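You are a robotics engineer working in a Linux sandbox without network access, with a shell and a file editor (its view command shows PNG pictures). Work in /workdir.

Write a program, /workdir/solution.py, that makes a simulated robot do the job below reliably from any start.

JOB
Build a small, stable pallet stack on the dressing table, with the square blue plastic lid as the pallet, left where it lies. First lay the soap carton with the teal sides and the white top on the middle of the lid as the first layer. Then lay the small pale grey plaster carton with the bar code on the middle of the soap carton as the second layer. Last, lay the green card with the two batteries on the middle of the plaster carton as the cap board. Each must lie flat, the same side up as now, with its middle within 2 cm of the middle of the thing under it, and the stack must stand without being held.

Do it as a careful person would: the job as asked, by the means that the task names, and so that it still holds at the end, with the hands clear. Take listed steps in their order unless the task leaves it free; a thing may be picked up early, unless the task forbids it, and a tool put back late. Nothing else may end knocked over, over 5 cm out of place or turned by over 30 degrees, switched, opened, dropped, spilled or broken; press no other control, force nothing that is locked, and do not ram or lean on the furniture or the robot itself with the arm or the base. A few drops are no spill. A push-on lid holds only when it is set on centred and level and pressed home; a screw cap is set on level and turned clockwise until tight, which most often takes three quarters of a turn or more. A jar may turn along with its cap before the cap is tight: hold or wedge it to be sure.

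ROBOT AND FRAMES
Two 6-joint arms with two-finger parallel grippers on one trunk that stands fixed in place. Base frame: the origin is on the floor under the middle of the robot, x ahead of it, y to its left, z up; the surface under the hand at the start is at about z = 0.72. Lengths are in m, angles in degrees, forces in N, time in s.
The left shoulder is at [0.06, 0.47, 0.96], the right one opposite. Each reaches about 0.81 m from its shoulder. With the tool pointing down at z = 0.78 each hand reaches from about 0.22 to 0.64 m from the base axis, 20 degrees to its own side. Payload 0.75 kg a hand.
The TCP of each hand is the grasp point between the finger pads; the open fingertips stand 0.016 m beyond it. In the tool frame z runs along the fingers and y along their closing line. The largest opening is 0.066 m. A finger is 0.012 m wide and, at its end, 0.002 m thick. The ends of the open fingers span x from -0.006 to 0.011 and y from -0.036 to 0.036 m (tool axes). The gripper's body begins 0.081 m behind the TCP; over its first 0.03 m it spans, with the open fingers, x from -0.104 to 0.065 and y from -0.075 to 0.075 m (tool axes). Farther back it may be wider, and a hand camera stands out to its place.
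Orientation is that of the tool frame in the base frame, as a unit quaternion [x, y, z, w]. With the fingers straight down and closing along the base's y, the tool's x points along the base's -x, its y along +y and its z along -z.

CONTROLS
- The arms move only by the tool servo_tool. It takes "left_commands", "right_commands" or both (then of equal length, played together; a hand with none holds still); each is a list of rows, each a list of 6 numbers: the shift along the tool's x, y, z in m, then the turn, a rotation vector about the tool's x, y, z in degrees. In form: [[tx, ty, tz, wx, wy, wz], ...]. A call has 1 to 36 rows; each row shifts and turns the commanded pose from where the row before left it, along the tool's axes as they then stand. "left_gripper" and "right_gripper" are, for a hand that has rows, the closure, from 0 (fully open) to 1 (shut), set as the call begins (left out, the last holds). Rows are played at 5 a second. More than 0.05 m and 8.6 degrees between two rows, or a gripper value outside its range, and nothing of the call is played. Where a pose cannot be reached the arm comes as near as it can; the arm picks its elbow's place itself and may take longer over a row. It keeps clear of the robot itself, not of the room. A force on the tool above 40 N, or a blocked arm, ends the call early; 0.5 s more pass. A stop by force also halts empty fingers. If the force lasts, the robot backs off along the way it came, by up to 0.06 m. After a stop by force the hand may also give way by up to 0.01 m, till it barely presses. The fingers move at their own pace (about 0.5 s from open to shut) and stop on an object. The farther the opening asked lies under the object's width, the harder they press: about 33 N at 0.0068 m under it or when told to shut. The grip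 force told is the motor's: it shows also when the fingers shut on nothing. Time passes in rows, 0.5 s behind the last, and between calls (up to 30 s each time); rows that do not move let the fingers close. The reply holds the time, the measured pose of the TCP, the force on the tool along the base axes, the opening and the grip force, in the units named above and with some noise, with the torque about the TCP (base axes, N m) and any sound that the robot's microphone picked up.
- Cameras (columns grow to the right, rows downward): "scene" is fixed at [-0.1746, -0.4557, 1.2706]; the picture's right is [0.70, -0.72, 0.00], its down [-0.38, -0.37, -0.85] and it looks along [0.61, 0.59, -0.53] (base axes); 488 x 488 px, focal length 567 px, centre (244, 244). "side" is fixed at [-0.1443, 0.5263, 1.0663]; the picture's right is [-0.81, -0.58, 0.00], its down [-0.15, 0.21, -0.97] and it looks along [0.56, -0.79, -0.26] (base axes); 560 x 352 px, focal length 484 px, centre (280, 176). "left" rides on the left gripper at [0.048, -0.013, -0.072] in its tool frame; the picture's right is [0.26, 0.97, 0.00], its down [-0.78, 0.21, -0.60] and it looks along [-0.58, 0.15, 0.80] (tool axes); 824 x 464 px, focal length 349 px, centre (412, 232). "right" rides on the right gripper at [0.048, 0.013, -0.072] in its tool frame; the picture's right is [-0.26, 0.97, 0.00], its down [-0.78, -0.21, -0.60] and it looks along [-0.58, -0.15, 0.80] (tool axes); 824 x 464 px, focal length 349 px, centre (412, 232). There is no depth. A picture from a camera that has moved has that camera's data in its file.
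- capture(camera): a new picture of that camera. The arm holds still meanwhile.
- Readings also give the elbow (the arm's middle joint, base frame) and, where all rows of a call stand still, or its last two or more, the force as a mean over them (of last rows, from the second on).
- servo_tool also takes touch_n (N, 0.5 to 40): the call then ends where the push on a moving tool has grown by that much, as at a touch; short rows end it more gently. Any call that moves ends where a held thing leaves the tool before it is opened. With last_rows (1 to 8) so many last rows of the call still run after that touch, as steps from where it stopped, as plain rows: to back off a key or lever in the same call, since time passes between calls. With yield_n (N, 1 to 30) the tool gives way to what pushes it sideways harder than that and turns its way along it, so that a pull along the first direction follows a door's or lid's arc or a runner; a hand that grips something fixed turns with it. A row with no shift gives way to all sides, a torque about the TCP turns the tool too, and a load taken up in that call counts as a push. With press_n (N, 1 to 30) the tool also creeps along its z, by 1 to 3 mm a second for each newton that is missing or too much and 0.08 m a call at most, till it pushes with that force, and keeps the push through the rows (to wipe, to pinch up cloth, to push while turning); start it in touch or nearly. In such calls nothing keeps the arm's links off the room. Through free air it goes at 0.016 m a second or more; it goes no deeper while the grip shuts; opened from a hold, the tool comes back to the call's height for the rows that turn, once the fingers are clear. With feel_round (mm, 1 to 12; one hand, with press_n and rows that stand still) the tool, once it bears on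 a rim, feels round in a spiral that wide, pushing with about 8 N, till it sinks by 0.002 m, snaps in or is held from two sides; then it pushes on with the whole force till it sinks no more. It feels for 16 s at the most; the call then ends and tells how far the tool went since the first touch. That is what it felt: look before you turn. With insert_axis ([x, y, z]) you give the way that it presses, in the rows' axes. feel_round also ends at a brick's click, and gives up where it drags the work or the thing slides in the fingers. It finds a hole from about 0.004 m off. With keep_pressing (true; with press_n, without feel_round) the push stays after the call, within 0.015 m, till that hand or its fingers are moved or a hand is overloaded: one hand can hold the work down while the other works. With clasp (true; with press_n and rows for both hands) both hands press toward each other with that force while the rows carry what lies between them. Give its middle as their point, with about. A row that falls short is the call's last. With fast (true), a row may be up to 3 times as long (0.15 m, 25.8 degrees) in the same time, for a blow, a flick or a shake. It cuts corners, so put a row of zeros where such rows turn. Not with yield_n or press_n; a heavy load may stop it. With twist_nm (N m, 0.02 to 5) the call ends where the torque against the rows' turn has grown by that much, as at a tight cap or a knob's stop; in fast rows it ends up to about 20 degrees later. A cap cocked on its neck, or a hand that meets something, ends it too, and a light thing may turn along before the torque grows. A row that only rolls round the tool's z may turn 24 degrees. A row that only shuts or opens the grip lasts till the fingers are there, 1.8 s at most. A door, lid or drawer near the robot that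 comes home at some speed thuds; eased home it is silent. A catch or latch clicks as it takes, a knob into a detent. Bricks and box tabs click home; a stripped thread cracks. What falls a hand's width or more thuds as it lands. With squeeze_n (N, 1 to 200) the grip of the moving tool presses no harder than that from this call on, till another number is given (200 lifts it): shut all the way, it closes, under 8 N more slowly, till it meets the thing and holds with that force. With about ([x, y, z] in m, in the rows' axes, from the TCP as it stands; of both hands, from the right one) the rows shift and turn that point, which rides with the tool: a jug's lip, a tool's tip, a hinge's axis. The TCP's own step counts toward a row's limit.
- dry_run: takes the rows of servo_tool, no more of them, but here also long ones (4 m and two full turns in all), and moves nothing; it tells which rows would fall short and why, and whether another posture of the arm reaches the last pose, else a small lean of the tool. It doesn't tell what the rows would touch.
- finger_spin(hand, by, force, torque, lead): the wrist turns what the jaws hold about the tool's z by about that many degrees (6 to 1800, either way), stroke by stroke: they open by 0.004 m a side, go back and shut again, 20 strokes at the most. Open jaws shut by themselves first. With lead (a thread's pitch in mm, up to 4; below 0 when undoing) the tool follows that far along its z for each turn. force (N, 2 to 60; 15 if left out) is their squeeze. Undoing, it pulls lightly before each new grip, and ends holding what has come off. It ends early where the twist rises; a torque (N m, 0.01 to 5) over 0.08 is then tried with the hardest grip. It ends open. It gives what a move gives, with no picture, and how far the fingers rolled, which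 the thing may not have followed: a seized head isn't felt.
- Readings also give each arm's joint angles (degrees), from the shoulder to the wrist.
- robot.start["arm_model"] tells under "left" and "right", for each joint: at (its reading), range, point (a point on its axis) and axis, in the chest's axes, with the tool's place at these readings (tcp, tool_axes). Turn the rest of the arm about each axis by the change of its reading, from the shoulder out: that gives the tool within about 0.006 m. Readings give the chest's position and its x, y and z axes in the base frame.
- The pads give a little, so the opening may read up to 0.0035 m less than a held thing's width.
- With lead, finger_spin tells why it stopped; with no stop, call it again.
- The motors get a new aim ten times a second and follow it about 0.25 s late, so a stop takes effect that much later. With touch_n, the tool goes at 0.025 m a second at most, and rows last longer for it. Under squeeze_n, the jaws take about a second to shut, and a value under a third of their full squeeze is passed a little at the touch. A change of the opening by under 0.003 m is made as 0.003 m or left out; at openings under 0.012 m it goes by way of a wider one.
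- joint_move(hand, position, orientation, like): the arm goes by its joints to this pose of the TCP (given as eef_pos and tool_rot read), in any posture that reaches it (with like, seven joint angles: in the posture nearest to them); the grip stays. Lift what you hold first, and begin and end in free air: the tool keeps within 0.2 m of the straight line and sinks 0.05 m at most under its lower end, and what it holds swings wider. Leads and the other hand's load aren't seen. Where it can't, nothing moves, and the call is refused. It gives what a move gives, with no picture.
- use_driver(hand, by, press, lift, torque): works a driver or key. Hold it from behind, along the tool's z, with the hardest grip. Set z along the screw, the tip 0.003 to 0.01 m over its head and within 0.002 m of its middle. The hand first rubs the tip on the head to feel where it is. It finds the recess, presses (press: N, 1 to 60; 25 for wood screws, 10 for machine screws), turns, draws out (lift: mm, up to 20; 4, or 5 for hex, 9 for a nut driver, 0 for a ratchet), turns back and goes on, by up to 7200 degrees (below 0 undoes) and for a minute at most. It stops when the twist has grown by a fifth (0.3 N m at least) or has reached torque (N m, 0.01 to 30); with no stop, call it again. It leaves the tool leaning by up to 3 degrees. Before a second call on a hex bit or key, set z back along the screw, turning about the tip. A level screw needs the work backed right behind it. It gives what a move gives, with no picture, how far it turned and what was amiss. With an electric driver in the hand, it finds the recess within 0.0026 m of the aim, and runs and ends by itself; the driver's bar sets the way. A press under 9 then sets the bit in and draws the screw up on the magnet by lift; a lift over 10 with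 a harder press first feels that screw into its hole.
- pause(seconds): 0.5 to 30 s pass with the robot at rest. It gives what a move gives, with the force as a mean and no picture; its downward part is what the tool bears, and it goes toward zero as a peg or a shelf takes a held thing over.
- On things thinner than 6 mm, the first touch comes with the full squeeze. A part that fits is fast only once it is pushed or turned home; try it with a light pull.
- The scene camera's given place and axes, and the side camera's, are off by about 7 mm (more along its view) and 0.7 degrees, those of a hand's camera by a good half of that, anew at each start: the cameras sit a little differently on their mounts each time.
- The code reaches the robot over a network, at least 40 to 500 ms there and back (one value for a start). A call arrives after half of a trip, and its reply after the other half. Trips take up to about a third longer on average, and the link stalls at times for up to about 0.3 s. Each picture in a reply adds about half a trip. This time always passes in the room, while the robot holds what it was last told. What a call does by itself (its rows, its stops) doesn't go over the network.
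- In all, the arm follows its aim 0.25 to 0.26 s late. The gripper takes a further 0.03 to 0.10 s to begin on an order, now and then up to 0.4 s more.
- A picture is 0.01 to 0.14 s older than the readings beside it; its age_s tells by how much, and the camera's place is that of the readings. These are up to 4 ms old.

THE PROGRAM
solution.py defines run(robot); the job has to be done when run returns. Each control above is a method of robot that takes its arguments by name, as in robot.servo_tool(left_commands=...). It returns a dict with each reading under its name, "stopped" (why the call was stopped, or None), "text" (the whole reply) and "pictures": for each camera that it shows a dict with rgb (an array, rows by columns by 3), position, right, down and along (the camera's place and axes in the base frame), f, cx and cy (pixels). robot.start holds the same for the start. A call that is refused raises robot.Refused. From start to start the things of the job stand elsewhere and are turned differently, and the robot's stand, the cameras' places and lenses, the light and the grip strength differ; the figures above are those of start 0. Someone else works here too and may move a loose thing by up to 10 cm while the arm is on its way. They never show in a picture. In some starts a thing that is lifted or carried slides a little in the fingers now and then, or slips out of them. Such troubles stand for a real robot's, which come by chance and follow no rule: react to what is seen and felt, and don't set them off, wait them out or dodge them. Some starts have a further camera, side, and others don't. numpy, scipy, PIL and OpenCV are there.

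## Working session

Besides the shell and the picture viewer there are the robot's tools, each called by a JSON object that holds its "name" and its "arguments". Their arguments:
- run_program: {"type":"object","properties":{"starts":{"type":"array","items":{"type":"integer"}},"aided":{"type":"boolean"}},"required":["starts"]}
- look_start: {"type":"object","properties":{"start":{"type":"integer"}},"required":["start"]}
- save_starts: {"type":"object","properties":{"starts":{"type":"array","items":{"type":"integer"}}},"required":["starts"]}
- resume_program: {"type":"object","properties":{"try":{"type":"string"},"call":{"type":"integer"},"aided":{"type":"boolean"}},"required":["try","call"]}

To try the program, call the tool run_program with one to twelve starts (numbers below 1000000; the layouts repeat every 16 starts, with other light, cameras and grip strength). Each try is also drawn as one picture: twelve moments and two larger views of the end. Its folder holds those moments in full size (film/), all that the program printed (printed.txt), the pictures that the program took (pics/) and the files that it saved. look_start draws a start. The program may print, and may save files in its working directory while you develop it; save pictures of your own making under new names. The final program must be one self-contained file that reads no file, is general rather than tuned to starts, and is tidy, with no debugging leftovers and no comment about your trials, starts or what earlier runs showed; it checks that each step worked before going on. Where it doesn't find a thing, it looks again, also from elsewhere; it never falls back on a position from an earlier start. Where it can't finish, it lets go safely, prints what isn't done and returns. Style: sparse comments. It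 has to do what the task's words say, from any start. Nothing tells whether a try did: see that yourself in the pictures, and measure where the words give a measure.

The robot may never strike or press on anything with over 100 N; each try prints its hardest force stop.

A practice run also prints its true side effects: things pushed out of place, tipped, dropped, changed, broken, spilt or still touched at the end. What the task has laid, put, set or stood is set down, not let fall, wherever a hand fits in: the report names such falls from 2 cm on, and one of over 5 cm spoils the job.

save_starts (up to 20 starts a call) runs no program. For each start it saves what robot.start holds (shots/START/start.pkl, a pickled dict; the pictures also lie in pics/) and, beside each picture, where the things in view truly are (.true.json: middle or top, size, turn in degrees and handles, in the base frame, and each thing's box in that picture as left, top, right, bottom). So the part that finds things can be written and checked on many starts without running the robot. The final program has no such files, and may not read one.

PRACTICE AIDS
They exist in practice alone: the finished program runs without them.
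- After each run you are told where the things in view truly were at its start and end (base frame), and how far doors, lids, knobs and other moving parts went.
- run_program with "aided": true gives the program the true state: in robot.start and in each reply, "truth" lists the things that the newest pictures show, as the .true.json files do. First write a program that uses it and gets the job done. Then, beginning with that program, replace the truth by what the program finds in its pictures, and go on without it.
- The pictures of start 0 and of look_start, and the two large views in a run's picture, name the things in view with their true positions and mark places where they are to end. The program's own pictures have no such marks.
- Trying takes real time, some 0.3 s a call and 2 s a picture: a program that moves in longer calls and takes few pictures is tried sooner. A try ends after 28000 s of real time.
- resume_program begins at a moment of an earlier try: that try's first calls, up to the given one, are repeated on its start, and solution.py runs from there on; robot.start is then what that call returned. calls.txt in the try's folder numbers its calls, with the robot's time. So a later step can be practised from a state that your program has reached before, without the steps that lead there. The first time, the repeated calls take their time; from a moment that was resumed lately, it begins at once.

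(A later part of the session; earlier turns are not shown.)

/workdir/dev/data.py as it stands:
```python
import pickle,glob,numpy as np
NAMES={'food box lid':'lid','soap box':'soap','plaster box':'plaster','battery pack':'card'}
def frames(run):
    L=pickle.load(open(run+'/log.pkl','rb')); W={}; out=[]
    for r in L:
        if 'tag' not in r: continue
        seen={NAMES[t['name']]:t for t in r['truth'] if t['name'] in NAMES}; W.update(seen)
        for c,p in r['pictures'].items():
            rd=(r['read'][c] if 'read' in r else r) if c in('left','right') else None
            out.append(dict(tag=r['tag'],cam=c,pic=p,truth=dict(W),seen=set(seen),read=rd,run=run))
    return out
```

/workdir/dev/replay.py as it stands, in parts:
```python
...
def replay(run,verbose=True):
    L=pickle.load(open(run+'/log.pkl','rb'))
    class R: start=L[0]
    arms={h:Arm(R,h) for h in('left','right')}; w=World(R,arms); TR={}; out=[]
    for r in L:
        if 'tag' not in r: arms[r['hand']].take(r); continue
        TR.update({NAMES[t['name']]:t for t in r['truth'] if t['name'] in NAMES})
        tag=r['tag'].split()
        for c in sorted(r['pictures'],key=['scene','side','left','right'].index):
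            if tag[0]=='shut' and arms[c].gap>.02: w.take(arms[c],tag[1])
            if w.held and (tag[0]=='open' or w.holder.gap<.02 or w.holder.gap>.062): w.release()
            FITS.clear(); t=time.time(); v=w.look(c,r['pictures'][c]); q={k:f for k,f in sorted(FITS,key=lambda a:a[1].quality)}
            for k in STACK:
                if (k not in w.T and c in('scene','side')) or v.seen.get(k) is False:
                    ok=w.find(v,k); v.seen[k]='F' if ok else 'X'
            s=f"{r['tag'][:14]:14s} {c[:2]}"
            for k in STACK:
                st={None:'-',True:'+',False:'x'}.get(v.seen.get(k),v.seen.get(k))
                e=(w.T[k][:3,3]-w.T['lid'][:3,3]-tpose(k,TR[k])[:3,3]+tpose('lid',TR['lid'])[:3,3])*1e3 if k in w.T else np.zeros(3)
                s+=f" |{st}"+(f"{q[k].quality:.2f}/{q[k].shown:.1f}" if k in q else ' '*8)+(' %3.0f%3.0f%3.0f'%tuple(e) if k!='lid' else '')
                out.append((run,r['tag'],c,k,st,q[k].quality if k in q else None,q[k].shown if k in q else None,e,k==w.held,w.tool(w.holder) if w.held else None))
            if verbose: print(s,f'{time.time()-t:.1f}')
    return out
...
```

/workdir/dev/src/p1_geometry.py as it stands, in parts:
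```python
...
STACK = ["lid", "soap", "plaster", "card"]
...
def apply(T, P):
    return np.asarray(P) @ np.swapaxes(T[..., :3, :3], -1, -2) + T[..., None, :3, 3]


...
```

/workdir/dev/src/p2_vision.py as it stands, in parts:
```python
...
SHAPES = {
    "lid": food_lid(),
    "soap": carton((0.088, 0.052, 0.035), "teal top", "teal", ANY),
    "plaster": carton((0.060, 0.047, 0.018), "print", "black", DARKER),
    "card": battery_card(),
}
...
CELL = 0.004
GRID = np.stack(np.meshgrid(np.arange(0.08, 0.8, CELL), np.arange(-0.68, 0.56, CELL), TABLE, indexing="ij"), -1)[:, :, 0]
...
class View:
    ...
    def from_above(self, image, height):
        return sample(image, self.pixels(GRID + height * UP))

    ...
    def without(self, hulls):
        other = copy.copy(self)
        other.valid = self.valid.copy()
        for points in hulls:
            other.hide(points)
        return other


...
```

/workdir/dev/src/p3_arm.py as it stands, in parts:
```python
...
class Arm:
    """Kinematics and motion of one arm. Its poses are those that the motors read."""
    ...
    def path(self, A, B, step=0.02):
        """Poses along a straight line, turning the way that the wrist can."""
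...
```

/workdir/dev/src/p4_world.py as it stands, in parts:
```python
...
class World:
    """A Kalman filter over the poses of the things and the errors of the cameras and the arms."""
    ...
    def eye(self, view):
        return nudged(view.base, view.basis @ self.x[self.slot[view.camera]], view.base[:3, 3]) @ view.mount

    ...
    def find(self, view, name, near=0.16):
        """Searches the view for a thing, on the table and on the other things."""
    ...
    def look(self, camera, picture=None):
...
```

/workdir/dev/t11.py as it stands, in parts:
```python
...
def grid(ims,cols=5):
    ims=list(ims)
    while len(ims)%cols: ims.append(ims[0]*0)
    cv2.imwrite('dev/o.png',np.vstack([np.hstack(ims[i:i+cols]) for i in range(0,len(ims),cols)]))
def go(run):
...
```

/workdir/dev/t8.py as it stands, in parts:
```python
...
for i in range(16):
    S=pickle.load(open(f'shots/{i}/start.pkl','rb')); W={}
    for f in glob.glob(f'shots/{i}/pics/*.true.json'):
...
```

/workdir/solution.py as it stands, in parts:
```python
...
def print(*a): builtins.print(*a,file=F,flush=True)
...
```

```bash
cd /workdir; cat > dev/t12.py <<'E'
import sys; sys.path.insert(0,'dev')
from replay import *
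def bare(w,view):
    view=view.without([apply(T,SHAPES[k].hull) for k,T in w.T.items()]); view.T=w.eye(view)
    smooth=cv2.GaussianBlur(view.colours,(0,0),1.2)
    light=smooth[...,0]+25
    feat=np.dstack([np.log(light),2*smooth[...,1]/light,2*smooth[...,2]/light])
    top=view.from_above(feat,0); seen=view.from_above(view.valid,0)>.99
    k=np.ones((3,3)); rough=norm(cv2.dilate(top,k)-cv2.erode(top,k),axis=2)
    hull=np.zeros(seen.shape,np.uint8)
    pts=np.vstack([apply(T,SHAPES[k].hull) for k,T in w.T.items()])
    cv2.fillConvexPoly(hull,cv2.convexHull(((pts[:,1::-1]-GRID[0,0,1::-1])/CELL).astype(np.int32)),1)
    ref=seen&(hull>0)
    if ref.sum()<50: return seen&False,seen,view
    usual=np.median(top[ref],0)
    like=(norm(top[...,1:]-usual[1:],axis=2)<.2)&(abs(top[...,0]-usual[0]-0.1)<.75)&(rough<.2)&seen
    like=cv2.morphologyEx(like.astype(np.uint8),cv2.MORPH_OPEN,np.ones((5,5)))
    n,lab=cv2.connectedComponents(like,connectivity=4)
    keep=np.isin(lab,np.unique(lab[ref&(like>0)]))&(like>0)
    return keep,seen,view
rows=[]
for i in map(int,sys.argv[1].split(',')):
    S=pickle.load(open(f'shots/{i}/start.pkl','rb'))
    class R: start=S
    arms={h:Arm(R,h) for h in('left','right')}; w=World(R,arms); V=[]
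    for c in sorted(S['pictures'],key=['scene','side','left','right'].index):
        v=w.look(c,S['pictures'][c]); V.append(v)
        for k in STACK:
            if k not in w.T and c in w.fixed: w.find(v,k)
    print(i,list(w.T)); row=[]; allk=0
    for v in V:
        keep,seen,vv=bare(w,v); allk=allk|keep
        im=vv.from_above(S['pictures'][v.camera]['rgb'][...,::-1].copy(),0); im[~seen]//=3; im[keep,1]=im[keep,1]//2+100; row.append(im)
    while len(row)<4: row.append(im*0)
    row.append(np.dstack([allk*255]*3).astype(np.uint8)); rows.append(np.hstack([r[::-1,::-1] for r in row]))
cv2.imwrite('dev/o.png',cv2.resize(np.vstack(rows),None,fx=1.28,fy=1.28))
E
python3 dev/t12.py 0,1,2,3,5,6,8,14
```

```text
0 ['lid', 'soap', 'plaster', 'card']
1 ['lid', 'soap', 'card', 'plaster']
2 ['lid', 'soap', 'card', 'plaster']
3 ['lid', 'soap', 'plaster', 'card']
5 ['lid', 'soap', 'card', 'plaster']
6 ['lid', 'soap', 'plaster', 'card']
8 ['lid', 'soap', 'plaster', 'card']
14 ['lid', 'soap', 'plaster', 'card']
```

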